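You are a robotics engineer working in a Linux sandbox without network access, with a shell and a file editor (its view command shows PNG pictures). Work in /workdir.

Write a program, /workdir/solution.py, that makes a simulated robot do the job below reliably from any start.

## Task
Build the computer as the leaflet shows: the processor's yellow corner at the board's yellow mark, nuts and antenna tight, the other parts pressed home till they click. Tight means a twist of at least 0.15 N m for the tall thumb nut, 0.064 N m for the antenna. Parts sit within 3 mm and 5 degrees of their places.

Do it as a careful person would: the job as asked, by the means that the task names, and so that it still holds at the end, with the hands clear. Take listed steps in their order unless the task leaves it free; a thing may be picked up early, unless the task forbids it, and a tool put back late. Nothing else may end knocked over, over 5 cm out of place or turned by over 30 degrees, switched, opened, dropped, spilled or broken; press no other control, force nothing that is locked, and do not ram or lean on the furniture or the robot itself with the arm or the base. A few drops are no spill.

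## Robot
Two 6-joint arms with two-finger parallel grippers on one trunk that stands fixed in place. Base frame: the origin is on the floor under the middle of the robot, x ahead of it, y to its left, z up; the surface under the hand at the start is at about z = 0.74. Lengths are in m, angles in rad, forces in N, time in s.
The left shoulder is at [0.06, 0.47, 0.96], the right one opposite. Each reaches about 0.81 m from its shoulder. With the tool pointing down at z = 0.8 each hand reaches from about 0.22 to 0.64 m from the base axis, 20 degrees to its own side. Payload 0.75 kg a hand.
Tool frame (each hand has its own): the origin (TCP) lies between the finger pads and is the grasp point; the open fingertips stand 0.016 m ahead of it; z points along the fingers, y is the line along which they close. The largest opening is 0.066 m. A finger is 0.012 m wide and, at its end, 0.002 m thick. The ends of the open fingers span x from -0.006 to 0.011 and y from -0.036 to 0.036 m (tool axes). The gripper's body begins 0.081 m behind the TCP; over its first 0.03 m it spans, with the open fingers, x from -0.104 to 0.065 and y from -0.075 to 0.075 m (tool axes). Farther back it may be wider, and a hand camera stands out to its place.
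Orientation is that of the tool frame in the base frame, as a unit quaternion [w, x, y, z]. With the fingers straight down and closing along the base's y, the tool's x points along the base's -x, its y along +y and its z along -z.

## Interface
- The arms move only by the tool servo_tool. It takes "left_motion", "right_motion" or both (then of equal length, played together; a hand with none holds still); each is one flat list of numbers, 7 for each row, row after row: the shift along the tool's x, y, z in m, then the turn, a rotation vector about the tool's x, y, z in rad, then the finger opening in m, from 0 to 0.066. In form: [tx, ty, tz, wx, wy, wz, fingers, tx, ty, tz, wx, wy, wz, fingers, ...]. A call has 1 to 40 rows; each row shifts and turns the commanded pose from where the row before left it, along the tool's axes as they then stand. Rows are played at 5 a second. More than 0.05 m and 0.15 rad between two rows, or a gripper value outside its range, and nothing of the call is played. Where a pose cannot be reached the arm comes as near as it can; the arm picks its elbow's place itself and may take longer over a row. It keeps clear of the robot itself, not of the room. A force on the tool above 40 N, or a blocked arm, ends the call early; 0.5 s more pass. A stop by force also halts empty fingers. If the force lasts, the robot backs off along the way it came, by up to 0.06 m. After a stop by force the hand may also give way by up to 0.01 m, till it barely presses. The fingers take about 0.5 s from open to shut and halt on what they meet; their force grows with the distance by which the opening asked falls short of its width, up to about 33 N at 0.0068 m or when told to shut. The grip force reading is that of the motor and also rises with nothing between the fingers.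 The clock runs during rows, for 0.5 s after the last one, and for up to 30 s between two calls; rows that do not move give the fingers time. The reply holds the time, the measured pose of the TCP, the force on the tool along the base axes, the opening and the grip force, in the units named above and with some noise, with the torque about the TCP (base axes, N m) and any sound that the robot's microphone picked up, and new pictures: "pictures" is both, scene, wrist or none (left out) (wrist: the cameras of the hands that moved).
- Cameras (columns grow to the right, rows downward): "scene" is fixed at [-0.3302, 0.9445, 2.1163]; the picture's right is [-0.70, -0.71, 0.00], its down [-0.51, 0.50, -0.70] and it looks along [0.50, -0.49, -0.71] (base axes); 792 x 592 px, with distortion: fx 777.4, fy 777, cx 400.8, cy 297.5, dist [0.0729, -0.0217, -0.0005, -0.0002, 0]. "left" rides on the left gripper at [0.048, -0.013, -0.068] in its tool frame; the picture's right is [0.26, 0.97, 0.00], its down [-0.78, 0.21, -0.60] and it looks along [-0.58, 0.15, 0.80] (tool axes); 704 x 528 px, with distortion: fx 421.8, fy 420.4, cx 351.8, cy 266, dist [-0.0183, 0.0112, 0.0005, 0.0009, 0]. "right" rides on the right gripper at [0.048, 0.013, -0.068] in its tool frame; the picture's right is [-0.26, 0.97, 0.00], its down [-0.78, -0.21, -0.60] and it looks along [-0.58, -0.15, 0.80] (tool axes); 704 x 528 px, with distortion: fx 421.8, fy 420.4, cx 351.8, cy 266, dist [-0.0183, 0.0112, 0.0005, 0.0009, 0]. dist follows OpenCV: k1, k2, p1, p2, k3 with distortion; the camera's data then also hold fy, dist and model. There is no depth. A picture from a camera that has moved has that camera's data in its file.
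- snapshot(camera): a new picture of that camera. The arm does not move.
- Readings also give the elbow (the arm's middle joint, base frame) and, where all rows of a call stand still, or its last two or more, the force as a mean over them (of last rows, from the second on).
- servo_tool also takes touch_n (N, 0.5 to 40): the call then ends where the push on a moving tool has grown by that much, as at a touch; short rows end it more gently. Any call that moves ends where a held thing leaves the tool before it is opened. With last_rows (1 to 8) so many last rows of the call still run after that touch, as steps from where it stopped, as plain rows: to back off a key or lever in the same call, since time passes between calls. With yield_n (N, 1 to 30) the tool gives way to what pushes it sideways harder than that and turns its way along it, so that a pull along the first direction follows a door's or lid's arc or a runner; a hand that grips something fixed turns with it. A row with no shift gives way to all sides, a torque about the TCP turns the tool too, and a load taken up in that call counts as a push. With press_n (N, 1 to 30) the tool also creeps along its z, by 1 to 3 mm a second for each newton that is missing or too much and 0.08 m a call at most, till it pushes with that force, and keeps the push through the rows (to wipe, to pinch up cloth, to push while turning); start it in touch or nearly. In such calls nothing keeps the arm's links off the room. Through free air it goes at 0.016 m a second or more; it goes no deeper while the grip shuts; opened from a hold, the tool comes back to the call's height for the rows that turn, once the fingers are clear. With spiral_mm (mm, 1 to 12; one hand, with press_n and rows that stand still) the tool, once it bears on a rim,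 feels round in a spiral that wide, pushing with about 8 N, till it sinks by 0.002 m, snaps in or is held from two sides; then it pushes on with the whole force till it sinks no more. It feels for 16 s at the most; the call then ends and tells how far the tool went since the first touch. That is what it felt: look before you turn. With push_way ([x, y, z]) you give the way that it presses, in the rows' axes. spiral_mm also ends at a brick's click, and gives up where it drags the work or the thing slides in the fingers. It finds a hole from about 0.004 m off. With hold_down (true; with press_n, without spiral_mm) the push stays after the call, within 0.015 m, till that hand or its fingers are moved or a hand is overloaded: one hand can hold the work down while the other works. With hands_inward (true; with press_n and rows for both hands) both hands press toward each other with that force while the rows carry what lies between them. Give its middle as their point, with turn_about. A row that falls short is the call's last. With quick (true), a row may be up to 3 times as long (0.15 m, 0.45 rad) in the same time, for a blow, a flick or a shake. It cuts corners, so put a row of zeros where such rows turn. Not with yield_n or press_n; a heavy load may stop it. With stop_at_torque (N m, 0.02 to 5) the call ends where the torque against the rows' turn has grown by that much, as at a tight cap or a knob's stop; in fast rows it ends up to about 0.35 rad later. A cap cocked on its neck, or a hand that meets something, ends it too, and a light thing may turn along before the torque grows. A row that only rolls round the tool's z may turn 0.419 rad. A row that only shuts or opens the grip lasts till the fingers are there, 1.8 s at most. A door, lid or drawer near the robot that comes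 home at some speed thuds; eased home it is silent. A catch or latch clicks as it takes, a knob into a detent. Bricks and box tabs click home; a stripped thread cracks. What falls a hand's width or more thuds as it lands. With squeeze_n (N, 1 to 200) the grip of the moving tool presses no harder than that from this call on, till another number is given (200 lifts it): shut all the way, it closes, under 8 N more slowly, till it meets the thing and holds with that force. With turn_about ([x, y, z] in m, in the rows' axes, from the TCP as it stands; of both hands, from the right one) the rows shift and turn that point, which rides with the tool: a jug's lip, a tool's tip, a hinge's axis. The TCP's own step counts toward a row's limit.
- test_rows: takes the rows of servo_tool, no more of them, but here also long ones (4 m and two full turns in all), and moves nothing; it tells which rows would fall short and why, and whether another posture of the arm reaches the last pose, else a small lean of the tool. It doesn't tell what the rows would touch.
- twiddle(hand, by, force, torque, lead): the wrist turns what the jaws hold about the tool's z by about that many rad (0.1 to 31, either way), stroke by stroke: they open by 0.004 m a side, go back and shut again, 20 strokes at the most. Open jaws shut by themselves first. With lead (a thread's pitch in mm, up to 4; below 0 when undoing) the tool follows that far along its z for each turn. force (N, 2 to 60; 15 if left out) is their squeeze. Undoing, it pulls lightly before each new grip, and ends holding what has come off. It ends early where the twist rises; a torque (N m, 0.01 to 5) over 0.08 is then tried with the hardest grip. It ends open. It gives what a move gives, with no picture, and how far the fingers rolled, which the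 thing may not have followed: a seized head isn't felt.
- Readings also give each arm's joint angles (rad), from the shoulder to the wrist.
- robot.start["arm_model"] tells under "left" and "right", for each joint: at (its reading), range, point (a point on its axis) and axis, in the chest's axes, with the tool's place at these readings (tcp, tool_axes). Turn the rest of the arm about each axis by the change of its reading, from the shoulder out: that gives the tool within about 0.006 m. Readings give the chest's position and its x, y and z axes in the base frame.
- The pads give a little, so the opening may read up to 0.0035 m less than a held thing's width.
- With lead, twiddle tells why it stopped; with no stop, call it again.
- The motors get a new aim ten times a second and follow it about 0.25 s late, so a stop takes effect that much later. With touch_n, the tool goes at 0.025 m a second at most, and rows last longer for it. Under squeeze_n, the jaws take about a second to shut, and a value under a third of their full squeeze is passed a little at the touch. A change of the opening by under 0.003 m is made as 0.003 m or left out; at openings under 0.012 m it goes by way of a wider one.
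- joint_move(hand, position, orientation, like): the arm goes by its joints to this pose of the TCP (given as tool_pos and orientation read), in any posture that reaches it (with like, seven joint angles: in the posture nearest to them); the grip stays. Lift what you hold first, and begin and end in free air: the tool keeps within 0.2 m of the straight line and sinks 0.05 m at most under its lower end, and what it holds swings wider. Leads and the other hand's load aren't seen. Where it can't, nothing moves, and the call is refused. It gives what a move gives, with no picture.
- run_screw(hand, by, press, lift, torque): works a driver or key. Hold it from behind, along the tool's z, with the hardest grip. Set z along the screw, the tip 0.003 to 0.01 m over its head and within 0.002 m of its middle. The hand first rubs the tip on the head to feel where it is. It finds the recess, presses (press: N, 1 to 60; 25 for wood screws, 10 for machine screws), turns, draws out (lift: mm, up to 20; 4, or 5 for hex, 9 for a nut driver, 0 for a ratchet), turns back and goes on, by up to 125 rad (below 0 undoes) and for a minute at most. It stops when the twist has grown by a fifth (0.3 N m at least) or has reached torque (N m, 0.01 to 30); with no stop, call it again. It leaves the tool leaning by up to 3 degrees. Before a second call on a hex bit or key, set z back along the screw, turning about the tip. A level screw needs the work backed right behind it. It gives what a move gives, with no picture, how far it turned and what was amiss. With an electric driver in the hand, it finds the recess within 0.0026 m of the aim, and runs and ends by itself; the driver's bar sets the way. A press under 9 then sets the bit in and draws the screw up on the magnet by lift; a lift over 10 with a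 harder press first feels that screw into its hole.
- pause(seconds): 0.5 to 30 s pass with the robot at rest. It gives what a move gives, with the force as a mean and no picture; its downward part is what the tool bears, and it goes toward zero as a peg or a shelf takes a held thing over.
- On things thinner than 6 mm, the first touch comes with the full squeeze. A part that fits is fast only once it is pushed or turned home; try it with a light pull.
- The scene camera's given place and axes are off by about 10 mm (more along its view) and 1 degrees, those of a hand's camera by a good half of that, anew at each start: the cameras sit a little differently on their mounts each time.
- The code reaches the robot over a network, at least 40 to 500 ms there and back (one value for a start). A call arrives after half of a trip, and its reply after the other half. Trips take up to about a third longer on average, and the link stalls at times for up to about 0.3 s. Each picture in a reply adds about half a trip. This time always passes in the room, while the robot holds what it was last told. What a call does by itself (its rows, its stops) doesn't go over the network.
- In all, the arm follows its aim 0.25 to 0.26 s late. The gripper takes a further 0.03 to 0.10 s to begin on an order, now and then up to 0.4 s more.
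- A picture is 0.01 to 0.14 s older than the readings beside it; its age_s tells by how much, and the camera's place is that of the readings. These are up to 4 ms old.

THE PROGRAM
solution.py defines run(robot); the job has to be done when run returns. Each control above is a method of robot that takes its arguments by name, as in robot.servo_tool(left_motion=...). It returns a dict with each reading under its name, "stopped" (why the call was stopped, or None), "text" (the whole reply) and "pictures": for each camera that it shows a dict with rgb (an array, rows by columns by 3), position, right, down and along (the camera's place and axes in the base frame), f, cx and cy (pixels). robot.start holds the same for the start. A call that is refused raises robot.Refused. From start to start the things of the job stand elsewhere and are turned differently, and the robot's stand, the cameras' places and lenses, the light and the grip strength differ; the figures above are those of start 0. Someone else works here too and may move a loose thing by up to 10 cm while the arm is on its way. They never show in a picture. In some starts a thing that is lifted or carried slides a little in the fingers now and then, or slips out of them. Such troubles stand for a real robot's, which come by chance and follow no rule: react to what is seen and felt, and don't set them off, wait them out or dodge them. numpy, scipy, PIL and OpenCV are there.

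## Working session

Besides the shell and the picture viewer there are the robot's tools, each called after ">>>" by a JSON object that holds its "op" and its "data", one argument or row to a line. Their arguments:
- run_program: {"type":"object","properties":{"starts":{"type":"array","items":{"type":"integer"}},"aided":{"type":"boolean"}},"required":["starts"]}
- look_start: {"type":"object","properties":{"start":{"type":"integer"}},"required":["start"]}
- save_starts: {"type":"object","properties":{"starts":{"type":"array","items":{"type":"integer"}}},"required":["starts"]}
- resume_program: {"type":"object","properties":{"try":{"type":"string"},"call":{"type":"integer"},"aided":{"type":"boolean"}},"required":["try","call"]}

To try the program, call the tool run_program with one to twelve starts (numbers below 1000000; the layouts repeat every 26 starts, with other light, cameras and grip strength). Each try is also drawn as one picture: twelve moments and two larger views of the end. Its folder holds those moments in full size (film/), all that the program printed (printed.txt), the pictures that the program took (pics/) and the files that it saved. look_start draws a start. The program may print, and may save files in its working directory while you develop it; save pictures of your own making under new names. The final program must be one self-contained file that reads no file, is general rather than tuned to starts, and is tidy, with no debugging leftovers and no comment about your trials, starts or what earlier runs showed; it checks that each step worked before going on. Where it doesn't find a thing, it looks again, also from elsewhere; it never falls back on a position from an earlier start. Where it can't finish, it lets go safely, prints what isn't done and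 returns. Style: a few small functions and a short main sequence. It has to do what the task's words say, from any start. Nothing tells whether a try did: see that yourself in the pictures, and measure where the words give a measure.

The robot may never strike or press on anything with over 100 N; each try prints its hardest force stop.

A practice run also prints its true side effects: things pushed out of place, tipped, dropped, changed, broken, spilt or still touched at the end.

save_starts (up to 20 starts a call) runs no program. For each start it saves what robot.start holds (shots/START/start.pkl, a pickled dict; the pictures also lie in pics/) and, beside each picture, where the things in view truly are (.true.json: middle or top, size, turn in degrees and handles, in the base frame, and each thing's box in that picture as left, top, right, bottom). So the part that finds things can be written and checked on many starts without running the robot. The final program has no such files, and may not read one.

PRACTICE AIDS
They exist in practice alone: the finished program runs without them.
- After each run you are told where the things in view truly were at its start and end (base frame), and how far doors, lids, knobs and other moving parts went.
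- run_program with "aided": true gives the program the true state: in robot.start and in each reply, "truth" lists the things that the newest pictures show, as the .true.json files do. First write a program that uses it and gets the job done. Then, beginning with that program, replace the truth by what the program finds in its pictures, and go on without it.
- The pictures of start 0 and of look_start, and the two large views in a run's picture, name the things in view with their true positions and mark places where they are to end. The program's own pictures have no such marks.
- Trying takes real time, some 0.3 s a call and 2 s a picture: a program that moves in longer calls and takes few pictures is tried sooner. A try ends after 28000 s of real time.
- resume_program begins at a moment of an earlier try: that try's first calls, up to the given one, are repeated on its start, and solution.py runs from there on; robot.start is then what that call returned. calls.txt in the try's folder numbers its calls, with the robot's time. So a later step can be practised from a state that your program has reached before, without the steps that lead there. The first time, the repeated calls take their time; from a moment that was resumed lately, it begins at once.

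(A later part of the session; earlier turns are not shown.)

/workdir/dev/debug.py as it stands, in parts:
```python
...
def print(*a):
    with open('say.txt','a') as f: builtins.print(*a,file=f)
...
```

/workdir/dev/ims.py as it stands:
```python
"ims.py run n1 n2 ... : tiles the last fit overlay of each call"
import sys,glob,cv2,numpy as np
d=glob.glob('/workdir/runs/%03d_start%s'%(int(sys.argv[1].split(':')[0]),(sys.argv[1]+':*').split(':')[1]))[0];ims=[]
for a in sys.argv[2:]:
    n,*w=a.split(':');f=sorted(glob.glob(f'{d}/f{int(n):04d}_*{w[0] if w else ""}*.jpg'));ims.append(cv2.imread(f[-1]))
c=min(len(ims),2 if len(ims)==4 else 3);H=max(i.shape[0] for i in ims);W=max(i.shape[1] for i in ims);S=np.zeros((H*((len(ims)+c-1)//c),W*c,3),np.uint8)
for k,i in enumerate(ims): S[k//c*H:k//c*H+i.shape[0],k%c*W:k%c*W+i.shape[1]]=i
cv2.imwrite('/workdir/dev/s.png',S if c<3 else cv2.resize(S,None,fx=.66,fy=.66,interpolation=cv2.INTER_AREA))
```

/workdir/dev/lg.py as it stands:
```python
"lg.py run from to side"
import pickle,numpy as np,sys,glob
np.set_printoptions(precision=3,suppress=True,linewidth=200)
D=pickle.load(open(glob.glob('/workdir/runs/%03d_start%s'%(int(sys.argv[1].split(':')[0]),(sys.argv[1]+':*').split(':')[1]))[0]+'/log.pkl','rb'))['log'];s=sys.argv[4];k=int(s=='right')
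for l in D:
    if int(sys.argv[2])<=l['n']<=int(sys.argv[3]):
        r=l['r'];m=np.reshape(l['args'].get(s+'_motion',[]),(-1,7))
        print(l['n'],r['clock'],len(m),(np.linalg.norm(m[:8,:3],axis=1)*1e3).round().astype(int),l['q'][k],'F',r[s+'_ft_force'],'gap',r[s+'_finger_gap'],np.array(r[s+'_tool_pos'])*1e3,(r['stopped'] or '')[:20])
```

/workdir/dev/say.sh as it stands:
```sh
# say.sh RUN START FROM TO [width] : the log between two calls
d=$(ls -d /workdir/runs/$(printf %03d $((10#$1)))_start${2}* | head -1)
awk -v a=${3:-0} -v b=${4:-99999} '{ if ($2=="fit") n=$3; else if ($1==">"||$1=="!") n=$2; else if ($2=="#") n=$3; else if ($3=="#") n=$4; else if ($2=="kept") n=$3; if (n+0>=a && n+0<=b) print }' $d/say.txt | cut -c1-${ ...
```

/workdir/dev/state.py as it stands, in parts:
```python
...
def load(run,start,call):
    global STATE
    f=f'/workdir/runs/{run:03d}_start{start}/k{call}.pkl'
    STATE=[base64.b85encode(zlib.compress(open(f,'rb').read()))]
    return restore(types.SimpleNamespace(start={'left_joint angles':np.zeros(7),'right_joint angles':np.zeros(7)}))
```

>>> {"op": "run_program", "data": {
  "starts": [208,211,212,215,216,218,221,223,224,226,228,231],
  "aided": true
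}}

```text
start 208: the program ran to its end; ended at 2175 s after 972 calls; force stops 0; side effects: none; picture: runs/052_start208/film.png
truly, at the start (base frame, m): processor middle [0.684, 0.275, 0.759], turned -75.0 degrees; cooler middle [0.758, 0.378, 0.754], turned -78.0 degrees; tall thumb nut middle [0.635, 0.505, 0.76], turned -124.0 degrees; tall thumb nut middle [0.45, 0.476, 0.76], turned -79.0 degrees; cooler fan middle [0.634, 0.353, 0.748], turned -94.0 degrees; red memory stick middle [0.468, 0.359, 0.763], turned -99.0 degrees; white memory stick middle [0.474, 0.396, 0.763], turned -99.0 degrees; white memory stick middle [0.462, 0.321, 0.763], turned -99.0 degrees; red memory stick middle [0.456, 0.284, 0.763], turned -99.0 degrees; graphics card middle [0.71, -0.28, 0.782], turned -95.0 degrees; sound card middle [0.661, -0.275, 0.773], turned -95.0 degrees; teal drive middle [0.565, -0.153, 0.794], turned -90.0 degrees; teal drive middle [0.565, -0.201, 0.794], turned -90.0 degrees; purple heat sink middle [0.535, -0.275, 0.748], turned -128.0 degrees; yellow flash stick middle [0.331, -0.161, 0.77], turned -69.0 degrees; antenna middle [0.352, -0.217, 0.801], turned -69.0 degrees
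truly, at the end (base frame, m): cooler middle [0.456, 0.093, 0.783], turned -90.0 degrees; tall thumb nut middle [0.409, 0.093, 0.793], turned 175.0 degrees; tall thumb nut middle [0.501, 0.094, 0.793], turned 127.0 degrees; cooler fan middle [0.456, 0.093, 0.805], turned -89.0 degrees; red memory stick middle [0.452, 0.175, 0.778], turned -89.0 degrees; white memory stick middle [0.452, 0.152, 0.778], turned -89.0 degrees; white memory stick middle [0.454, 0.036, 0.778], turned 91.0 degrees; red memory stick middle [0.454, 0.013, 0.779], turned 91.0 degrees; graphics card middle [0.352, 0.112, 0.798], turned -89.0 degrees; sound card middle [0.304, 0.127, 0.789], turned -89.0 degrees; teal drive middle [0.477, -0.042, 0.801], turned -89.0 degrees; teal drive middle [0.477, -0.073, 0.801], turned -89.0 degrees; purple heat sink middle [0.334, -0.004, 0.768], turned -89.0 degrees; yellow flash stick middle [0.377, -0.062, 0.777], turned -89.0 degrees; antenna middle [0.317, -0.063, 0.808], turned -71.0 degrees; memory holder middle [0.461, 0.343, 0.75], turned -99.0 degrees
The computer is built.
calls 972 pictures 230 clock 2175.2 cpu 106

start 211: the program ran to its end; ended at 1835 s after 1022 calls; force stops 0; side effects: none; picture: runs/052_start211/film.png
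truly, at the start (base frame, m): processor middle [0.555, 0.218, 0.759], turned -108.0 degrees; cooler middle [0.77, 0.279, 0.754], turned -56.0 degrees; tall thumb nut middle [0.589, 0.304, 0.76], turned -99.0 degrees; tall thumb nut middle [0.542, 0.294, 0.76], turned -79.0 degrees; cooler fan middle [0.704, 0.435, 0.748], turned -96.0 degrees; red memory stick middle [0.408, 0.284, 0.763], turned -80.0 degrees; white memory stick middle [0.401, 0.322, 0.763], turned -80.0 degrees; white memory stick middle [0.415, 0.247, 0.763], turned -80.0 degrees; red memory stick middle [0.421, 0.209, 0.763], turned -80.0 degrees; graphics card middle [0.658, -0.27, 0.782], turned -77.0 degrees; sound card middle [0.61, -0.281, 0.773], turned -77.0 degrees; teal drive middle [0.497, -0.225, 0.794], turned -96.0 degrees; teal drive middle [0.492, -0.272, 0.794], turned -96.0 degrees; purple heat sink middle [0.511, -0.366, 0.748], turned -80.0 degrees; yellow flash stick middle [0.315, -0.142, 0.77], turned -65.0 degrees; antenna middle [0.34, -0.196, 0.801], turned -65.0 degrees
truly, at the end (base frame, m): cooler middle [0.402, 0.057, 0.783], turned -89.0 degrees; tall thumb nut middle [0.449, 0.057, 0.793], turned -95.0 degrees; tall thumb nut middle [0.357, 0.055, 0.793], turned -121.0 degrees; cooler fan middle [0.402, 0.057, 0.805], turned -89.0 degrees; red memory stick middle [0.4, 0.137, 0.778], turned -90.0 degrees; white memory stick middle [0.4, 0.114, 0.778], turned -89.0 degrees; white memory stick middle [0.402, -0.002, 0.778], turned 91.0 degrees; red memory stick middle [0.402, -0.025, 0.779], turned 91.0 degrees; graphics card middle [0.3, 0.074, 0.798], turned -89.0 degrees; sound card middle [0.253, 0.089, 0.788], turned -89.0 degrees; teal drive middle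 [0.425, -0.08, 0.801], turned -89.0 degrees; teal drive middle [0.425, -0.111, 0.801], turned -89.0 degrees; purple heat sink middle [0.282, -0.042, 0.768], turned -89.0 degrees; yellow flash stick middle [0.325, -0.1, 0.777], turned -88.0 degrees; antenna middle [0.265, -0.101, 0.808], turned -70.0 degrees; memory holder middle [0.406, 0.27, 0.75], turned -79.0 degrees
The computer is built.
calls 1022 pictures 242 clock 1834.8 cpu 110

start 212: the program ran to its end; ended at 1846 s after 946 calls; force stops 0; side effects: none; picture: runs/052_start212/film.png
truly, at the start (base frame, m): processor middle [0.715, 0.222, 0.759], turned -124.0 degrees; cooler middle [0.694, 0.385, 0.754], turned -97.0 degrees; tall thumb nut middle [0.432, 0.464, 0.76], turned -111.0 degrees; tall thumb nut middle [0.568, 0.468, 0.76], turned -108.0 degrees; cooler fan middle [0.633, 0.469, 0.748], turned -89.0 degrees; red memory stick middle [0.508, 0.35, 0.763], turned -82.0 degrees; white memory stick middle [0.502, 0.387, 0.763], turned -82.0 degrees; white memory stick middle [0.513, 0.312, 0.763], turned -82.0 degrees; red memory stick middle [0.518, 0.275, 0.763], turned -82.0 degrees; graphics card middle [0.653, -0.251, 0.782], turned -100.0 degrees; sound card middle [0.605, -0.242, 0.773], turned -100.0 degrees; teal drive middle [0.505, -0.166, 0.794], turned -90.0 degrees; teal drive middle [0.505, -0.214, 0.794], turned -90.0 degrees; purple heat sink middle [0.442, -0.315, 0.748], turned -102.0 degrees; yellow flash stick middle [0.347, -0.132, 0.77], turned -90.0 degrees; antenna middle [0.347, -0.192, 0.801], turned -90.0 degrees
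truly, at the end (base frame, m): cooler middle [0.441, 0.094, 0.783], turned -89.0 degrees; tall thumb nut middle [0.488, 0.094, 0.793], turned 117.0 degrees; tall thumb nut middle [0.396, 0.093, 0.793], turned 176.0 degrees; cooler fan middle [0.441, 0.094, 0.805], turned -89.0 degrees; red memory stick middle [0.439, 0.174, 0.778], turned -90.0 degrees; white memory stick middle [0.44, 0.151, 0.778], turned -90.0 degrees; white memory stick middle [0.44, 0.035, 0.778], turned -89.0 degrees; red memory stick middle [0.44, 0.012, 0.778], turned -90.0 degrees; graphics card middle [0.339, 0.113, 0.798], turned -89.0 degrees; sound card middle [0.291, 0.129, 0.789], turned -89.0 degrees; teal drive middle [0.463, -0.042, 0.801], turned -90.0 degrees; teal drive middle [0.463, -0.073, 0.801], turned -90.0 degrees; purple heat sink middle [0.32, -0.003, 0.768], turned -90.0 degrees; yellow flash stick middle [0.363, -0.062, 0.777], turned -90.0 degrees; antenna middle [0.303, -0.062, 0.808], turned -71.0 degrees; memory holder middle [0.504, 0.333, 0.75], turned -82.0 degrees
The computer is built.
calls 946 pictures 236 clock 1846.1 cpu 107

start 215: the program ran to its end; ended at 2043 s after 957 calls; force stops 0; side effects: none; picture: runs/052_start215/film.png
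truly, at the start (base frame, m): processor middle [0.682, 0.282, 0.759], turned -72.0 degrees; cooler middle [0.711, 0.37, 0.754], turned -98.0 degrees; tall thumb nut middle [0.496, 0.416, 0.76], turned -90.0 degrees; tall thumb nut middle [0.436, 0.479, 0.76], turned -81.0 degrees; cooler fan middle [0.728, 0.488, 0.748], turned -65.0 degrees; red memory stick middle [0.506, 0.32, 0.763], turned -90.0 degrees; white memory stick middle [0.506, 0.358, 0.763], turned -90.0 degrees; white memory stick middle [0.506, 0.282, 0.763], turned -90.0 degrees; red memory stick middle [0.506, 0.244, 0.763], turned -90.0 degrees; graphics card middle [0.672, -0.265, 0.782], turned -63.0 degrees; sound card middle [0.628, -0.288, 0.773], turned -63.0 degrees; teal drive middle [0.496, -0.171, 0.794], turned -97.0 degrees; teal drive middle [0.491, -0.219, 0.794], turned -97.0 degrees; purple heat sink middle [0.479, -0.323, 0.748], turned -97.0 degrees; yellow flash stick middle [0.405, -0.225, 0.77], turned -101.0 degrees; antenna middle [0.394, -0.284, 0.801], turned -101.0 degrees
truly, at the end (base frame, m): cooler middle [0.445, 0.095, 0.783], turned -90.0 degrees; tall thumb nut middle [0.49, 0.095, 0.793], turned -54.0 degrees; tall thumb nut middle [0.398, 0.095, 0.793], turned -153.0 degrees; cooler fan middle [0.445, 0.095, 0.805], turned 180.0 degrees; red memory stick middle [0.442, 0.176, 0.778], turned -90.0 degrees; white memory stick middle [0.442, 0.037, 0.778], turned -90.0 degrees; red memory stick middle [0.441, 0.014, 0.778], turned -90.0 degrees; graphics card middle [0.341, 0.115, 0.798], turned -90.0 degrees; sound card middle [0.294, 0.13, 0.788], turned -90.0 degrees; teal drive middle [0.463, -0.072, 0.801], turned -90.0 degrees; teal drive middle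 [0.463, -0.041, 0.801], turned -90.0 degrees; purple heat sink middle [0.321, -0.001, 0.768], turned -90.0 degrees; yellow flash stick middle [0.363, -0.06, 0.777], turned -90.0 degrees; antenna middle [0.303, -0.06, 0.808], turned -60.0 degrees; antenna holder middle [0.396, -0.256, 0.751], turned -102.0 degrees; memory holder middle [0.5, 0.305, 0.75], turned -90.0 degrees
The computer is built.
calls 957 pictures 240 clock 2042.5 cpu 113

start 216: the program ran to its end; ended at 1980 s after 1018 calls; force stops 0; side effects: none; picture: runs/052_start216/film.png
truly, at the start (base frame, m): processor middle [0.741, 0.291, 0.759], turned -108.0 degrees; cooler middle [0.693, 0.421, 0.754], turned -110.0 degrees; tall thumb nut middle [0.526, 0.441, 0.76], turned -67.0 degrees; tall thumb nut middle [0.578, 0.414, 0.76], turned -99.0 degrees; cooler fan middle [0.639, 0.513, 0.748], turned -89.0 degrees; red memory stick middle [0.358, 0.388, 0.763], turned -78.0 degrees; white memory stick middle [0.35, 0.425, 0.763], turned -78.0 degrees; white memory stick middle [0.366, 0.351, 0.763], turned -78.0 degrees; red memory stick middle [0.373, 0.314, 0.763], turned -78.0 degrees; graphics card middle [0.691, -0.197, 0.782], turned -74.0 degrees; sound card middle [0.643, -0.21, 0.773], turned -74.0 degrees; teal drive middle [0.522, -0.122, 0.794], turned -79.0 degrees; teal drive middle [0.531, -0.169, 0.794], turned -79.0 degrees; purple heat sink middle [0.385, -0.18, 0.748], turned -81.0 degrees; yellow flash stick middle [0.359, -0.059, 0.77], turned -104.0 degrees; antenna middle [0.345, -0.117, 0.801], turned -104.0 degrees
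truly, at the end (base frame, m): cooler middle [0.433, 0.145, 0.783], turned -89.0 degrees; tall thumb nut middle [0.48, 0.145, 0.793], turned -131.0 degrees; tall thumb nut middle [0.388, 0.144, 0.793], turned -145.0 degrees; cooler fan middle [0.433, 0.145, 0.805], turned -89.0 degrees; red memory stick middle [0.431, 0.225, 0.778], turned -89.0 degrees; white memory stick middle [0.431, 0.202, 0.778], turned -89.0 degrees; white memory stick middle [0.433, 0.086, 0.778], turned 91.0 degrees; red memory stick middle [0.433, 0.063, 0.778], turned 91.0 degrees; graphics card middle [0.331, 0.163, 0.798], turned -89.0 degrees; sound card middle [0.283, 0.177, 0.788], turned -88.0 degrees; teal drive middle [0.456, 0.009, 0.801], turned -89.0 degrees; teal drive middle [0.457, -0.022, 0.801], turned -89.0 degrees; purple heat sink middle [0.313, 0.047, 0.768], turned 91.0 degrees; yellow flash stick middle [0.356, -0.012, 0.777], turned -89.0 degrees; antenna middle [0.296, -0.013, 0.808], turned -86.0 degrees; memory holder middle [0.357, 0.371, 0.75], turned -78.0 degrees
The computer is built.
calls 1018 pictures 254 clock 1980.1 cpu 113

start 218: the program ran to its end; ended at 2255 s after 998 calls; force stops 0; side effects: none; picture: runs/052_start218/film.png
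truly, at the start (base frame, m): processor middle [0.688, 0.318, 0.759], turned -108.0 degrees; cooler middle [0.614, 0.418, 0.754], turned -73.0 degrees; tall thumb nut middle [0.586, 0.553, 0.76], turned -116.0 degrees; tall thumb nut middle [0.508, 0.526, 0.76], turned -107.0 degrees; cooler fan middle [0.655, 0.54, 0.748], turned -69.0 degrees; red memory stick middle [0.433, 0.417, 0.763], turned -91.0 degrees; white memory stick middle [0.434, 0.455, 0.763], turned -91.0 degrees; white memory stick middle [0.432, 0.379, 0.763], turned -91.0 degrees; red memory stick middle [0.431, 0.341, 0.763], turned -91.0 degrees; graphics card middle [0.636, -0.218, 0.782], turned -87.0 degrees; sound card middle [0.587, -0.221, 0.773], turned -87.0 degrees; teal drive middle [0.49, -0.11, 0.794], turned -92.0 degrees; teal drive middle [0.489, -0.158, 0.794], turned -92.0 degrees; purple heat sink middle [0.486, -0.27, 0.748], turned -78.0 degrees; yellow flash stick middle [0.317, -0.028, 0.77], turned -104.0 degrees; antenna middle [0.303, -0.086, 0.801], turned -104.0 degrees
truly, at the end (base frame, m): cooler middle [0.392, 0.152, 0.783], turned -91.0 degrees; tall thumb nut middle [0.345, 0.154, 0.793], turned 143.0 degrees; tall thumb nut middle [0.437, 0.151, 0.793], turned -151.0 degrees; cooler fan middle [0.392, 0.152, 0.805], turned -91.0 degrees; red memory stick middle [0.392, 0.233, 0.778], turned -92.0 degrees; white memory stick middle [0.391, 0.21, 0.778], turned -92.0 degrees; white memory stick middle [0.387, 0.094, 0.778], turned -92.0 degrees; red memory stick middle [0.387, 0.071, 0.778], turned -92.0 degrees; graphics card middle [0.289, 0.175, 0.798], turned -92.0 degrees; sound card middle [0.242, 0.192, 0.789], turned -91.0 degrees; teal drive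 middle [0.407, 0.016, 0.801], turned -92.0 degrees; teal drive middle [0.406, -0.015, 0.801], turned -92.0 degrees; purple heat sink middle [0.266, 0.06, 0.768], turned 89.0 degrees; yellow flash stick middle [0.306, 0.0, 0.777], turned -92.0 degrees; antenna middle [0.246, 0.002, 0.808], turned -157.0 degrees; memory holder middle [0.427, 0.399, 0.75], turned -91.0 degrees
The computer is built.
calls 998 pictures 239 clock 2255.2 cpu 116

start 221: the program ran to its end; ended at 346 s after 170 calls; force stops 0; side effects: none; picture: runs/052_start221/film.png
truly, at the start (base frame, m): processor middle [0.685, 0.243, 0.759], turned -111.0 degrees; cooler middle [0.732, 0.33, 0.754], turned -101.0 degrees; tall thumb nut middle [0.631, 0.393, 0.76], turned -60.0 degrees; tall thumb nut middle [0.61, 0.302, 0.76], turned -124.0 degrees; cooler fan middle [0.776, 0.436, 0.748], turned -95.0 degrees; red memory stick middle [0.498, 0.303, 0.763], turned -86.0 degrees; white memory stick middle [0.495, 0.341, 0.763], turned -86.0 degrees; white memory stick middle [0.501, 0.265, 0.763], turned -86.0 degrees; red memory stick middle [0.504, 0.227, 0.763], turned -86.0 degrees; graphics card middle [0.707, -0.326, 0.782], turned -95.0 degrees; sound card middle [0.658, -0.321, 0.773], turned -95.0 degrees; teal drive middle [0.543, -0.23, 0.794], turned -81.0 degrees; teal drive middle [0.55, -0.278, 0.794], turned -81.0 degrees; purple heat sink middle [0.491, -0.362, 0.748], turned -70.0 degrees; yellow flash stick middle [0.385, -0.131, 0.77], turned -121.0 degrees; antenna middle [0.355, -0.182, 0.801], turned -121.0 degrees
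truly, at the end (base frame, m): cooler middle [0.732, 0.33, 0.754], turned -101.0 degrees; tall thumb nut middle [0.631, 0.393, 0.76], turned -60.0 degrees; tall thumb nut middle [0.61, 0.302, 0.76], turned -124.0 degrees; cooler fan middle [0.776, 0.436, 0.748], turned -95.0 degrees; red memory stick middle [0.498, 0.303, 0.763], turned -86.0 degrees; white memory stick middle [0.495, 0.341, 0.763], turned -86.0 degrees; white memory stick middle [0.501, 0.265, 0.763], turned -86.0 degrees; red memory stick middle [0.504, 0.227, 0.763], turned -86.0 degrees; graphics card middle [0.707, -0.326, 0.782], turned -95.0 degrees; sound card middle [0.658, -0.321, 0.773], turned -95.0 degrees; teal drive middle [0.543, -0.23, 0.794], turned -81.0 degrees; teal drive middle [0.55, -0.278, 0.794], turned -81.0 degrees; purple heat sink middle [0.491, -0.362, 0.748], turned -70.0 degrees; yellow flash stick middle [0.375, -0.163, 0.77], turned -132.0 degrees; antenna middle [0.335, -0.207, 0.801], turned -131.0 degrees; memory holder middle [0.499, 0.284, 0.75], turned -86.0 degrees
107 mishap the fingers have missed the processor
114 mishap I have lost the processor stand
SKIP processor I cannot find the processor stand
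Stopped: I cannot find the processor stand
Not done: processor, cooler, thumb nut, thumb nut, fan, white memory stick, white memory stick, red memory stick, red memory stick, drive, drive, flash stick, heat sink, antenna, graphics card, sound card
calls 170 pictures 45 clock 346.1 cpu 46

start 223: the program ran to its end; ended at 1993 s after 1061 calls; force stops 1, the hardest at 40 N; side effects: gc gpu on the floor; picture: runs/052_start223/film.png
truly, at the start (base frame, m): processor middle [0.649, 0.233, 0.759], turned -113.0 degrees; cooler middle [0.674, 0.324, 0.754], turned -98.0 degrees; tall thumb nut middle [0.508, 0.45, 0.76], turned -105.0 degrees; tall thumb nut middle [0.51, 0.407, 0.76], turned -53.0 degrees; cooler fan middle [0.743, 0.438, 0.748], turned -58.0 degrees; red memory stick middle [0.515, 0.284, 0.763], turned -87.0 degrees; white memory stick middle [0.513, 0.322, 0.763], turned -87.0 degrees; white memory stick middle [0.517, 0.246, 0.763], turned -87.0 degrees; red memory stick middle [0.52, 0.208, 0.763], turned -87.0 degrees; graphics card middle [0.734, -0.275, 0.782], turned -86.0 degrees; sound card middle [0.684, -0.278, 0.773], turned -86.0 degrees; teal drive middle [0.58, -0.222, 0.794], turned -79.0 degrees; teal drive middle [0.59, -0.269, 0.794], turned -79.0 degrees; purple heat sink middle [0.45, -0.284, 0.748], turned -101.0 degrees; yellow flash stick middle [0.351, -0.181, 0.77], turned -74.0 degrees; antenna middle [0.367, -0.239, 0.801], turned -74.0 degrees
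truly, at the end (base frame, m): cooler middle [0.392, 0.045, 0.783], turned -90.0 degrees; tall thumb nut middle [0.438, 0.045, 0.793], turned -92.0 degrees; tall thumb nut middle [0.346, 0.044, 0.793], turned -152.0 degrees; cooler fan middle [0.392, 0.045, 0.805], turned -89.0 degrees; red memory stick middle [0.388, 0.125, 0.778], turned -89.0 degrees; white memory stick middle [0.389, 0.102, 0.778], turned -89.0 degrees; white memory stick middle [0.39, -0.014, 0.779], turned -89.0 degrees; red memory stick middle [0.391, -0.037, 0.778], turned -89.0 degrees; sound card middle [0.241, 0.077, 0.788], turned -88.0 degrees; teal drive middle [0.413, -0.091, 0.801], turned -89.0 degrees; teal drive middle [0.414, -0.122, 0.801], turned -89.0 degrees; purple heat sink middle [0.271, -0.053, 0.768], turned -89.0 degrees; yellow flash stick middle [0.314, -0.112, 0.777], turned -89.0 degrees; antenna middle [0.254, -0.113, 0.808], turned -118.0 degrees; antenna holder middle [0.356, -0.213, 0.751], turned -75.0 degrees; memory holder middle [0.511, 0.268, 0.75], turned -86.0 degrees
314 mishap I have lost the thumb nut
931 mishap I have lost the graphics card
SKIP graphics card I cannot find the graphics card
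Not done: graphics card
calls 1061 pictures 250 clock 1992.9 cpu 167

start 224: the program ran to its end; ended at 1741 s after 939 calls; force stops 0; side effects: none; picture: runs/052_start224/film.png
truly, at the start (base frame, m): processor middle [0.714, 0.256, 0.759], turned -68.0 degrees; cooler middle [0.696, 0.418, 0.754], turned -106.0 degrees; tall thumb nut middle [0.445, 0.539, 0.76], turned -90.0 degrees; tall thumb nut middle [0.379, 0.415, 0.76], turned -106.0 degrees; cooler fan middle [0.691, 0.538, 0.748], turned -54.0 degrees; red memory stick middle [0.49, 0.392, 0.763], turned -87.0 degrees; white memory stick middle [0.488, 0.43, 0.763], turned -87.0 degrees; white memory stick middle [0.492, 0.354, 0.763], turned -87.0 degrees; red memory stick middle [0.494, 0.316, 0.763], turned -87.0 degrees; graphics card middle [0.665, -0.224, 0.782], turned -92.0 degrees; sound card middle [0.615, -0.222, 0.773], turned -92.0 degrees; teal drive middle [0.5, -0.106, 0.794], turned -94.0 degrees; teal drive middle [0.497, -0.154, 0.794], turned -94.0 degrees; purple heat sink middle [0.429, -0.245, 0.748], turned -121.0 degrees; yellow flash stick middle [0.349, -0.09, 0.77], turned -127.0 degrees; antenna middle [0.313, -0.138, 0.801], turned -127.0 degrees
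truly, at the end (base frame, m): cooler middle [0.432, 0.145, 0.783], turned -89.0 degrees; tall thumb nut middle [0.386, 0.144, 0.793], turned -151.0 degrees; tall thumb nut middle [0.478, 0.145, 0.793], turned -35.0 degrees; cooler fan middle [0.432, 0.145, 0.805], turned -179.0 degrees; red memory stick middle [0.429, 0.226, 0.778], turned -89.0 degrees; white memory stick middle [0.429, 0.203, 0.778], turned -90.0 degrees; white memory stick middle [0.431, 0.087, 0.778], turned -89.0 degrees; red memory stick middle [0.431, 0.064, 0.778], turned -89.0 degrees; graphics card middle [0.329, 0.163, 0.798], turned -89.0 degrees; sound card middle [0.281, 0.178, 0.788], turned -89.0 degrees; teal drive middle [0.454, 0.009, 0.801], turned -89.0 degrees; teal drive middle [0.454, -0.022, 0.801], turned -89.0 degrees; purple heat sink middle [0.312, 0.047, 0.768], turned 91.0 degrees; yellow flash stick middle [0.354, -0.011, 0.777], turned -89.0 degrees; antenna middle [0.294, -0.012, 0.808], turned -118.0 degrees; memory holder middle [0.485, 0.375, 0.75], turned -87.0 degrees
The computer is built.
calls 939 pictures 234 clock 1740.6 cpu 114

start 226: the program ran to its end; ended at 2019 s after 1001 calls; force stops 0; side effects: none; picture: runs/052_start226/film.png
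truly, at the start (base frame, m): processor middle [0.662, 0.287, 0.759], turned -95.0 degrees; cooler middle [0.718, 0.366, 0.754], turned -89.0 degrees; tall thumb nut middle [0.64, 0.497, 0.76], turned -106.0 degrees; tall thumb nut middle [0.625, 0.448, 0.76], turned -69.0 degrees; cooler fan middle [0.743, 0.471, 0.748], turned -93.0 degrees; red memory stick middle [0.501, 0.343, 0.763], turned -101.0 degrees; white memory stick middle [0.508, 0.38, 0.763], turned -101.0 degrees; white memory stick middle [0.493, 0.305, 0.763], turned -101.0 degrees; red memory stick middle [0.486, 0.268, 0.763], turned -101.0 degrees; graphics card middle [0.698, -0.23, 0.782], turned -97.0 degrees; sound card middle [0.649, -0.224, 0.773], turned -97.0 degrees; teal drive middle [0.545, -0.155, 0.794], turned -86.0 degrees; teal drive middle [0.548, -0.203, 0.794], turned -86.0 degrees; purple heat sink middle [0.442, -0.197, 0.748], turned -69.0 degrees; yellow flash stick middle [0.368, -0.112, 0.77], turned -109.0 degrees; antenna middle [0.348, -0.169, 0.801], turned -109.0 degrees
truly, at the end (base frame, m): cooler middle [0.441, 0.092, 0.783], turned -90.0 degrees; tall thumb nut middle [0.487, 0.091, 0.793], turned -151.0 degrees; tall thumb nut middle [0.395, 0.091, 0.793], turned -147.0 degrees; cooler fan middle [0.441, 0.092, 0.805], turned -89.0 degrees; red memory stick middle [0.439, 0.172, 0.778], turned -90.0 degrees; white memory stick middle [0.439, 0.149, 0.778], turned -90.0 degrees; white memory stick middle [0.439, 0.033, 0.778], turned 90.0 degrees; red memory stick middle [0.439, 0.01, 0.778], turned 90.0 degrees; graphics card middle [0.339, 0.111, 0.798], turned -90.0 degrees; sound card middle [0.291, 0.126, 0.788], turned -90.0 degrees; teal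 drive middle [0.461, -0.045, 0.801], turned -90.0 degrees; teal drive middle [0.461, -0.076, 0.801], turned -90.0 degrees; purple heat sink middle [0.319, -0.005, 0.768], turned -90.0 degrees; yellow flash stick middle [0.361, -0.064, 0.777], turned -90.0 degrees; antenna middle [0.301, -0.064, 0.808], turned -99.0 degrees; memory holder middle [0.489, 0.327, 0.75], turned -101.0 degrees
The computer is built.
calls 1001 pictures 238 clock 2018.5 cpu 103

start 228: the program ran to its end; ended at 1913 s after 994 calls; force stops 0; side effects: none; picture: runs/052_start228/film.png
truly, at the start (base frame, m): processor middle [0.631, 0.266, 0.759], turned -94.0 degrees; cooler middle [0.771, 0.284, 0.754], turned -107.0 degrees; tall thumb nut middle [0.632, 0.364, 0.76], turned -114.0 degrees; tall thumb nut middle [0.629, 0.417, 0.76], turned -55.0 degrees; cooler fan middle [0.751, 0.48, 0.748], turned -114.0 degrees; red memory stick middle [0.434, 0.326, 0.763], turned -85.0 degrees; white memory stick middle [0.431, 0.364, 0.763], turned -85.0 degrees; white memory stick middle [0.437, 0.288, 0.763], turned -85.0 degrees; red memory stick middle [0.44, 0.251, 0.763], turned -85.0 degrees; graphics card middle [0.653, -0.215, 0.782], turned -88.0 degrees; sound card middle [0.603, -0.216, 0.773], turned -88.0 degrees; teal drive middle [0.493, -0.167, 0.794], turned -83.0 degrees; teal drive middle [0.499, -0.215, 0.794], turned -83.0 degrees; purple heat sink middle [0.519, -0.328, 0.748], turned -85.0 degrees; yellow flash stick middle [0.353, -0.078, 0.77], turned -120.0 degrees; antenna middle [0.323, -0.129, 0.801], turned -120.0 degrees
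truly, at the end (base frame, m): cooler middle [0.444, 0.099, 0.783], turned -92.0 degrees; tall thumb nut middle [0.491, 0.096, 0.793], turned -167.0 degrees; tall thumb nut middle [0.399, 0.1, 0.793], turned -147.0 degrees; cooler fan middle [0.444, 0.099, 0.805], turned 177.0 degrees; red memory stick middle [0.446, 0.179, 0.779], turned -93.0 degrees; white memory stick middle [0.445, 0.156, 0.778], turned -92.0 degrees; white memory stick middle [0.441, 0.04, 0.778], turned 88.0 degrees; red memory stick middle [0.44, 0.017, 0.778], turned 88.0 degrees; graphics card middle [0.343, 0.122, 0.798], turned -92.0 degrees; sound card middle [0.296, 0.139, 0.788], turned -92.0 degrees; teal drive middle [0.46, -0.039, 0.801], turned -92.0 degrees; teal drive middle [0.458, -0.07, 0.801], turned -92.0 degrees; purple heat sink middle [0.319, 0.007, 0.768], turned -92.0 degrees; yellow flash stick middle [0.359, -0.054, 0.778], turned -93.0 degrees; antenna middle [0.299, -0.052, 0.808], turned -135.0 degrees; memory holder middle [0.432, 0.309, 0.75], turned -85.0 degrees
The computer is built.
calls 994 pictures 232 clock 1912.9 cpu 112

start 231: the program ran to its end; ended at 2040 s after 1044 calls; force stops 0; side effects: none; picture: runs/052_start231/film.png
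truly, at the start (base frame, m): processor middle [0.645, 0.254, 0.759], turned -107.0 degrees; cooler middle [0.646, 0.342, 0.754], turned -92.0 degrees; tall thumb nut middle [0.663, 0.45, 0.76], turned -61.0 degrees; tall thumb nut middle [0.541, 0.41, 0.76], turned -104.0 degrees; cooler fan middle [0.75, 0.356, 0.748], turned -86.0 degrees; red memory stick middle [0.453, 0.308, 0.763], turned -79.0 degrees; white memory stick middle [0.445, 0.345, 0.763], turned -79.0 degrees; white memory stick middle [0.46, 0.27, 0.763], turned -79.0 degrees; red memory stick middle [0.467, 0.233, 0.763], turned -79.0 degrees; graphics card middle [0.756, -0.311, 0.782], turned -89.0 degrees; sound card middle [0.706, -0.312, 0.773], turned -89.0 degrees; teal drive middle [0.548, -0.235, 0.794], turned -88.0 degrees; teal drive middle [0.55, -0.283, 0.794], turned -88.0 degrees; purple heat sink middle [0.433, -0.245, 0.748], turned -99.0 degrees; yellow flash stick middle [0.326, -0.117, 0.77], turned -73.0 degrees; antenna middle [0.343, -0.175, 0.801], turned -73.0 degrees
truly, at the end (base frame, m): cooler middle [0.421, 0.073, 0.783], turned -94.0 degrees; tall thumb nut middle [0.375, 0.075, 0.793], turned -166.0 degrees; tall thumb nut middle [0.467, 0.068, 0.793], turned -81.0 degrees; cooler fan middle [0.421, 0.073, 0.805], turned 175.0 degrees; red memory stick middle [0.425, 0.153, 0.778], turned -94.0 degrees; white memory stick middle [0.424, 0.13, 0.778], turned -94.0 degrees; white memory stick middle [0.415, 0.014, 0.779], turned 86.0 degrees; red memory stick middle [0.413, -0.009, 0.778], turned 86.0 degrees; graphics card middle [0.321, 0.099, 0.798], turned -94.0 degrees; sound card middle [0.274, 0.118, 0.788], turned -94.0 degrees; teal drive middle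 [0.431, -0.065, 0.801], turned -94.0 degrees; teal drive middle [0.429, -0.096, 0.801], turned -94.0 degrees; purple heat sink middle [0.292, -0.015, 0.768], turned -94.0 degrees; yellow flash stick middle [0.33, -0.077, 0.777], turned -95.0 degrees; memory holder middle [0.453, 0.291, 0.75], turned -78.0 degrees; antenna holder middle [0.333, -0.177, 0.751], turned -74.0 degrees
144 mishap I have lost the cooler
The computer is built.
calls 1044 pictures 253 clock 2039.6 cpu 115
```

```bash
cd /workdir; bash dev/say.sh 052 221 88 135 190 | grep -v " 0.0 0 u" | head -70; python3 dev/lg.py 052:221 92 114 left | cut -c1-170
```

```text
haul # 88 p [359.9  54.3 780.4] lag [-27. -26.  13.  -5.  20.   1.] F [21.3 -9.6 -7. ] gap 8.7
haul # 89 p [342.   57.8 780.4] lag [-27. -25.  10.  -1.  24.   3.] F [18.2 -7.1 -8.4] gap 8.7
   . fit 93 left board 0.85 900 u 2.2 [ 0.4 -2.1  1.2 -0.  -0.   0.3]
   . slid board [-0.4 -1.1  0.1 -0.  -0.   0.4] from home [-197.    26.5   -0.9   -0.1    0.1   -0.3]
== kept 93 drawn  t 183.6
   . ===== processor
   . plan [ -5.7   0.   22.4   0.  -30.    0. ] 0.0 [-0.34  0.99  1.   -0.05  0.62  0.  ] [-0.97  0.73  1.51  0.66  0.71 -1.5 ]
   . left travel [0.677 0.246 0.808] spare 0.007 2
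   . fit 95 left processor stand 0.4 328 u 2.1 [-1.6  0.5 -0.5  0.   0.1  0.1]
   . fit 95 left processor stand 0.44 356 u 1.6 [-1.1  0.9 -1.3  0.   0.1  0.3]
   . fit 95 left processor 0.42 332 u 1.4 [ 0.3  0.3 -0.6 -0.2  0.2  0.1]
   . fit 95 left processor 0.47 301 u 0.5 [ 0.2  0.4 -0.9  0.2  1.3  0.4]
   . fit 97 left processor stand 0.53 585 u 2.2 [-0.4  0.6 -0.4  0.   0.   0.1]
   . fit 97 left processor stand 0.54 585 u 0.4 [-0.7  0.7 -0.1  0.   0.   0.2]
   . fit 97 left processor 0.64 469 u 1.2 [-0.3 -0.5  0.2 -0.3 -0.1 -0.1]
   . at grip [-1.4  0.1 -0.3 -0.1 -0.   0.1]
narrow # 104 p [676.4 245.6 779.6] lag [ 0.  5.  1.  2. -1.  0.] F [-2.9  1.1  2.2] gap 36.0
   . on ledge [-2.  -0.8 -0.7  0.2 -0.3 -0.2]
shut # 107 p [677.  245.2 778.6] lag [-1.  9.  5. 10.  5. -5.] F [ 2.9 -1.4  5.7] gap 0.0
107 mishap the fingers have missed the processor
== kept 107 mishap  t 205.2
   . plan [ -5.7   0.   22.4   0.  -30.    0. ] 0.0 [-0.34  0.99  1.01 -0.05  0.61  0.01] [-0.97  0.73  1.51  0.66  0.71 -1.5 ]
   . left travel [0.676 0.246 0.808] spare 0.0076 1
   . fit 114 left processor stand 0.05 224 u 1.0 [-0.1 -0.7 -0.1 -0.   0.  -0.1]
   . fit 114 left processor stand 0.09 291 u 1.2 [ 7.5 -9.5  0.  -0.  -0.  -0.1]
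   . fit 114 left processor 0.03 193 u 0.5 [ 0.2  0.2  0.3  0.  -0.1 -0. ]
   . fit 114 left processor 0.05 173 u 2.7 [ 0.2 -6.3 -1.7 -0.8  1.  -3.9]
114 mishap I have lost the processor stand
== kept 114 mishap  t 215.3
   . left travel [0.586 0.285 1.007] spare 0.007 1
   . fit 122 left cooler 0.51 397 u 0.9 [-0.1  0.9 -0.1  0.  -0.  -0.5]
   . fit 122 left thumb nut 0.84 95 u 0.6 [ 0.7  0.1  0.2 -0.  -0.1  0. ]
   . fit 122 left thumb nut 0.86 108 u 0.6 [-0.  -0.5 -0.1 -0.   0.   0.7]
   . fit 122 left fan 0.74 73 u 1.5 [ 0.   1.1 -0.7  0.   0.   0.1]
   . fit 122 left processor stand 0.29 200 u 0.7 [ 0.8 -0.6 -0.  -0.   0.  -5.9]
   . recognise processor stand True table 0.285 0.6188 [0.686 0.271] 0
   . fit 122 left processor stand 0.26 202 u 1.0 [ 2.5  1.4 -0.  -0.  -0.   7.9]
   . recognise processor stand True table 0.2594 0.6151 [0.686 0.271] -105
   . fit 122 left processor stand 0.25 200 u 1.0 [-2.2 -0.5 -0.   0.   0.   7.8]
   . recognise processor stand True table 0.2501 0.6072 [0.686 0.271] 75
   . fit 122 left processor stand 0.25 202 u 1.1 [-0.7  2.3 -0.   0.  -0.   8.4]
   . recognise processor stand True table 0.2485 0.602 [0.686 0.271] 165
   . left travel [0.505 0.332 1.007] spare 0.007 1
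   . fit 124 left board 0.96 130 u 2.0 [ 1.8  0.8 -0.3  0.  -0.1 -0.1]
   . fit 124 left memory rack 0.79 487 u 1.5 [-0.2  0.5 -0.8  0.   0.1 -0. ]
   . fit 124 left cooler 0.46 360 u 2.0 [-0.2  1.6  0.   0.   0.  -0.3]
   . fit 124 left thumb nut 0.85 80 u 0.9 [-0.1 -0.5  0.  -0.  -0.  -0.3]
   . fit 124 left thumb nut 0.89 80 u 0.6 [-0.  -0.3 -0.  -0.  -0.   0. ]
   . fit 124 left fan 0.69 49 u 0.6 [ 0.2  0.2 -0.1  0.   0.   0. ]
   . fit 124 left processor stand 0.33 168 u 3.4 [  5.4 -13.5   0.   -0.   -0.   23.5]
   . recognise processor stand True table 0.3331 0.6167 [0.686 0.257] -45
   . fit 124 left processor stand 0.32 168 u 3.1 [-3.4 -5.6  0.  -0.   0.  23.6]
   . recognise processor stand True table 0.3189 0.6144 [0.679 0.25 ] 45
   . fit 124 left processor stand 0.32 169 u 3.0 [ 3.4  5.4  0.   0.  -0.  23.4]
   . recognise processor stand True table 0.3185 0.6137 [0.679 0.25 ] -135
   . fit 124 left processor stand 0.15 203 u 1.9 [  8.2  -0.8  -0.    0.   -0.  -12.5]
   . recognise processor stand True table 0.1517 0.5935 [0.686 0.264] 105
   . left travel [0.635 0.259 0.998] spare 0.007 1
   . fit 126 left memory rack 0.73 378 u 1.1 [-0.1 -0.8 -0.1 -0.   0.  -0. ]
   . fit 126 left cooler 0.47 440 u 1.8 [-0.   1.5 -0.2  0.  -0.  -0.5]
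   . fit 126 left thumb nut 0.56 9 u 0.1 [-0.  0. -0.  0.  0. -0.]
   . fit 126 left fan 0.8 103 u 0.5 [-0.1 -0.  -0.3  0.   0.   0.1]
   . fit 126 left processor stand 0.32 262 u 0.8 [-0.1 -6.2 -0.   0.  -0.   1.7]
   . recognise processor stand True table 0.3225 0.6315 [0.686 0.264] 165
   . fit 126 left processor stand 0.32 271 u 0.9 [-6.   2.   0.   0.  -0.  -3.7]
   . recognise processor stand True table 0.3196 0.6251 [0.686 0.264] -105
   . fit 126 left processor stand 0.33 273 u 0.9 [ 0.7  7.2 -0.  -0.   0.   1.6]
   . recognise processor stand True table 0.3339 0.6153 [0.686 0.264] -15
   . fit 126 left processor stand 0.29 262 u 3.4 [  6.4  -3.4  -0.    0.   -0.  -26.5]
   . recognise processor stand True table 0.2944 0.6122 [0.686 0.264] 105
92 182.8 4 [10  9 10  9] [-0.834  0.519  1.783 -0.675  0.54   1.199] F [-2.1, 2.5, -7.1] gap 0.0228 [346.8  58.  816.8] 
93 183.6 1 [0] [-0.834  0.516  1.783 -0.674  0.541  1.199] F [-2.5, 1.5, -7.2] gap 0.0228 [346.8  57.9 817.7] 
94 188.0 16 [24 24 33 34 34 35 35 36] [-0.342  0.934  0.987 -0.066  0.676  0.009] F [4.4, -2.1, 4.8] gap 0.066 [680.7 240.1 817. ] 
95 188.9 1 [0] [-0.342  0.934  0.989 -0.066  0.675  0.009] F [3.6, -1.0, 4.9] gap 0.066 [680.5 240.1 816.5] 
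96 190.6 3 [10  9  9] [-0.341  0.971  1.002 -0.04   0.632 -0.003] F [5.9, -2.7, 3.0] gap 0.051 [679.9 244.7 791.4] 
97 191.5 1 [0] [-0.341  0.974  1.002 -0.04   0.632 -0.003] F [0.8, -1.0, 4.0] gap 0.051 [679.4 245.1 789.4] 
98 193.1 3 [2 0 0] [-0.335  0.976  1.007 -0.058  0.627  0.016] F [1.6, -2.0, 3.4] gap 0.051 [679.3 247.  786.8] 
99 194.0 1 [5] [-0.335  0.98   1.011 -0.058  0.615  0.014] F [5.5, -1.8, 3.9] gap 0.051 [679.5 247.2 783.9] 
100 195.3 3 [1 0 0] [-0.335  0.984  1.019 -0.044  0.604 -0.005] F [7.4, -2.1, 3.6] gap 0.051 [678.8 248.9 779.3] 
101 196.6 3 [5 0 0] [-0.336  0.983  1.019 -0.056  0.616  0.005] F [-19.8, 7.5, 2.7] gap 0.051 [676.3 247.5 778.7] 
102 197.9 3 [4 0 0] [-0.337  0.983  1.004 -0.054  0.623  0.009] F [-16.6, 5.0, 3.6] gap 0.051 [679.2 246.5 783.5] 
103 199.2 3 [2 0 0] [-0.337  0.985  1.003 -0.051  0.619  0.005] F [-0.5, 0.2, 2.5] gap 0.051 [680.2 246.6 783.4] 
104 200.7 3 [0 0 0] [-0.337  0.985  1.003 -0.052  0.619  0.005] F [-2.9, 1.1, 2.2] gap 0.036 [679.8 246.3 783. ] 
105 202.6 6 [2 2 2 0 0 0] [-0.336  0.986  1.007 -0.061  0.609  0.009] F [5.4, -2.3, 3.7] gap 0.036 [680.2 245.7 782.1] 
106 204.1 3 [0 0 0] [-0.335  0.985  1.008 -0.065  0.607  0.012] F [3.7, -1.1, 4.6] gap 0.0 [680.4 245.8 782.2] 
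107 205.2 2 [0 0] [-0.335  0.985  1.009 -0.065  0.606  0.012] F [2.9, -1.4, 5.7] gap 0.0 [680.4 245.9 782. ] 
108 206.9 5 [3 3 0 0 0] [-0.334  0.986  1.008 -0.07   0.607  0.016] F [-1.7, 1.1, 4.6] gap 0.0 [680.4 245.9 782.1] 
109 209.6 10 [7 7 7 7 7 7 7 7] [-0.334  0.915  0.992 -0.065  0.704  0.003] F [9.3, -2.3, -4.4] gap 0.0 [679.2 246.2 824.5] 
110 211.1 0 [] [-0.334  0.914  0.993 -0.063  0.703  0.003] F [9.5, -2.7, -4.8] gap 0.0 [679.4 246.2 825.4] 
111 212.4 0 [] [-0.335  0.914  0.992 -0.063  0.703  0.003] F [9.8, -3.6, -4.3] gap 0.0 [679.6 245.9 825.8] 
112 213.3 0 [] [-0.335  0.913  0.992 -0.063  0.703  0.003] F [9.7, -3.3, -4.7] gap 0.0 [679.7 245.8 826.3] 
113 214.4 2 [35  0] [-0.338  0.917  1.001 -0.051  0.665  0.005] F [-2.3, 1.2, 3.0] gap 0.066 [682.7 244.3 823.6] 
114 215.3 1 [0] [-0.338  0.919  1.001 -0.051  0.664  0.007] F [-5.3, 1.9, 2.8] gap 0.066 [682.6 244.2 822.8] 
```

```bash
cd /workdir && python3 dev/ims.py 052:221 95:processor 97:processor 114:processor 126:stand; python3 - <<'E'
import pickle,numpy as np
L=pickle.load(open('/workdir/runs/052_start221/log.pkl','rb'))['log']
for x in L:
    t=x['r'].get('truth') or [];t=t['things'] if isinstance(t,dict) else t
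    for y in t:
        if 'rocessor' in y['name'] and x['n']>90 and x['n']<130: print(x['n'],{k:y[k] for k in y if k in('name','centre','yaw','tilt','foot_top_z')})
E
```

```text
91 {'name': 'processor', 'centre': [0.685, 0.243, 0.759], 'yaw': -111.0, 'tilt': 0, 'foot_top_z': [0.756, 0.762]}
92 {'name': 'processor', 'centre': [0.685, 0.243, 0.759], 'yaw': -111.0, 'tilt': 0, 'foot_top_z': [0.756, 0.762]}
93 {'name': 'processor', 'centre': [0.685, 0.243, 0.759], 'yaw': -111.0, 'tilt': 0, 'foot_top_z': [0.756, 0.762]}
94 {'name': 'processor', 'centre': [0.685, 0.243, 0.759], 'yaw': -111.0, 'tilt': 0, 'foot_top_z': [0.756, 0.762]}
95 {'name': 'processor', 'centre': [0.685, 0.243, 0.759], 'yaw': -111.0, 'tilt': 0, 'foot_top_z': [0.756, 0.762]}
96 {'name': 'processor', 'centre': [0.685, 0.243, 0.759], 'yaw': -111.0, 'tilt': 0, 'foot_top_z': [0.756, 0.762]}
97 {'name': 'processor', 'centre': [0.685, 0.243, 0.759], 'yaw': -111.0, 'tilt': 0, 'foot_top_z': [0.756, 0.762]}
98 {'name': 'processor', 'centre': [0.685, 0.243, 0.759], 'yaw': -111.0, 'tilt': 0, 'foot_top_z': [0.756, 0.762]}
99 {'name': 'processor', 'centre': [0.685, 0.243, 0.759], 'yaw': -111.0, 'tilt': 0, 'foot_top_z': [0.756, 0.762]}
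100 {'name': 'processor', 'centre': [0.685, 0.243, 0.759], 'yaw': -111.0, 'tilt': 0, 'foot_top_z': [0.756, 0.762]}
101 {'name': 'processor', 'centre': [0.685, 0.243, 0.759], 'yaw': -111.0, 'tilt': 0, 'foot_top_z': [0.756, 0.762]}
102 {'name': 'processor', 'centre': [0.685, 0.243, 0.759], 'yaw': -111.0, 'tilt': 0, 'foot_top_z': [0.756, 0.762]}
103 {'name': 'processor', 'centre': [0.685, 0.243, 0.759], 'yaw': -111.0, 'tilt': 0, 'foot_top_z': [0.756, 0.762]}
104 {'name': 'processor', 'centre': [0.685, 0.243, 0.759], 'yaw': -111.0, 'tilt': 0, 'foot_top_z': [0.756, 0.762]}
105 {'name': 'processor', 'centre': [0.685, 0.243, 0.76], 'yaw': -111.0, 'tilt': 3, 'foot_top_z': [0.756, 0.764]}
106 {'name': 'processor', 'centre': [0.691, 0.256, 0.759], 'yaw': -117.0, 'tilt': 0, 'foot_top_z': [0.756, 0.762]}
107 {'name': 'processor', 'centre': [0.691, 0.256, 0.759], 'yaw': -117.0, 'tilt': 0, 'foot_top_z': [0.756, 0.762]}
108 {'name': 'processor', 'centre': [0.691, 0.256, 0.759], 'yaw': -117.0, 'tilt': 0, 'foot_top_z': [0.756, 0.762]}
109 {'name': 'processor', 'centre': [0.692, 0.267, 0.752], 'yaw': -111.0, 'tilt': 30, 'foot_top_z': [0.74, 0.765]}
110 {'name': 'processor', 'centre': [0.692, 0.267, 0.752], 'yaw': -111.0, 'tilt': 30, 'foot_top_z': [0.74, 0.765]}
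111 {'name': 'processor', 'centre': [0.692, 0.267, 0.752], 'yaw': -111.0, 'tilt': 30, 'foot_top_z': [0.74, 0.765]}
112 {'name': 'processor', 'centre': [0.692, 0.267, 0.752], 'yaw': -111.0, 'tilt': 30, 'foot_top_z': [0.74, 0.765]}
113 {'name': 'processor', 'centre': [0.692, 0.267, 0.752], 'yaw': -111.0, 'tilt': 30, 'foot_top_z': [0.74, 0.765]}
114 {'name': 'processor', 'centre': [0.692, 0.267, 0.752], 'yaw': -111.0, 'tilt': 30, 'foot_top_z': [0.74, 0.765]}
115 {'name': 'processor', 'centre': [0.692, 0.267, 0.752], 'yaw': -111.0, 'tilt': 30, 'foot_top_z': [0.74, 0.765]}
116 {'name': 'processor', 'centre': [0.692, 0.267, 0.752], 'yaw': -111.0, 'tilt': 30, 'foot_top_z': [0.74, 0.765]}
117 {'name': 'processor', 'centre': [0.692, 0.267, 0.752], 'yaw': -111.0, 'tilt': 30, 'foot_top_z': [0.74, 0.765]}
118 {'name': 'processor', 'centre': [0.692, 0.267, 0.752], 'yaw': -111.0, 'tilt': 30, 'foot_top_z': [0.74, 0.765]}
119 {'name': 'processor', 'centre': [0.692, 0.267, 0.752], 'yaw': -111.0, 'tilt': 30, 'foot_top_z': [0.74, 0.765]}
120 {'name': 'processor', 'centre': [0.692, 0.267, 0.752], 'yaw': -111.0, 'tilt': 30, 'foot_top_z': [0.74, 0.765]}
121 {'name': 'processor', 'centre': [0.692, 0.267, 0.752], 'yaw': -111.0, 'tilt': 30, 'foot_top_z': [0.74, 0.765]}
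122 {'name': 'processor', 'centre': [0.692, 0.267, 0.752], 'yaw': -111.0, 'tilt': 30, 'foot_top_z': [0.74, 0.765]}
123 {'name': 'processor', 'centre': [0.692, 0.267, 0.752], 'yaw': -111.0, 'tilt': 30, 'foot_top_z': [0.74, 0.765]}
124 {'name': 'processor', 'centre': [0.692, 0.267, 0.752], 'yaw': -111.0, 'tilt': 30, 'foot_top_z': [0.74, 0.765]}
125 {'name': 'processor', 'centre': [0.692, 0.267, 0.752], 'yaw': -111.0, 'tilt': 30, 'foot_top_z': [0.74, 0.765]}
126 {'name': 'processor', 'centre': [0.692, 0.267, 0.752], 'yaw': -111.0, 'tilt': 30, 'foot_top_z': [0.74, 0.765]}
127 {'name': 'processor', 'centre': [0.692, 0.267, 0.752], 'yaw': -111.0, 'tilt': 30, 'foot_top_z': [0.74, 0.765]}
128 {'name': 'processor', 'centre': [0.692, 0.267, 0.752], 'yaw': -111.0, 'tilt': 30, 'foot_top_z': [0.74, 0.765]}
129 {'name': 'processor', 'centre': [0.692, 0.267, 0.752], 'yaw': -111.0, 'tilt': 30, 'foot_top_z': [0.74, 0.765]}
```

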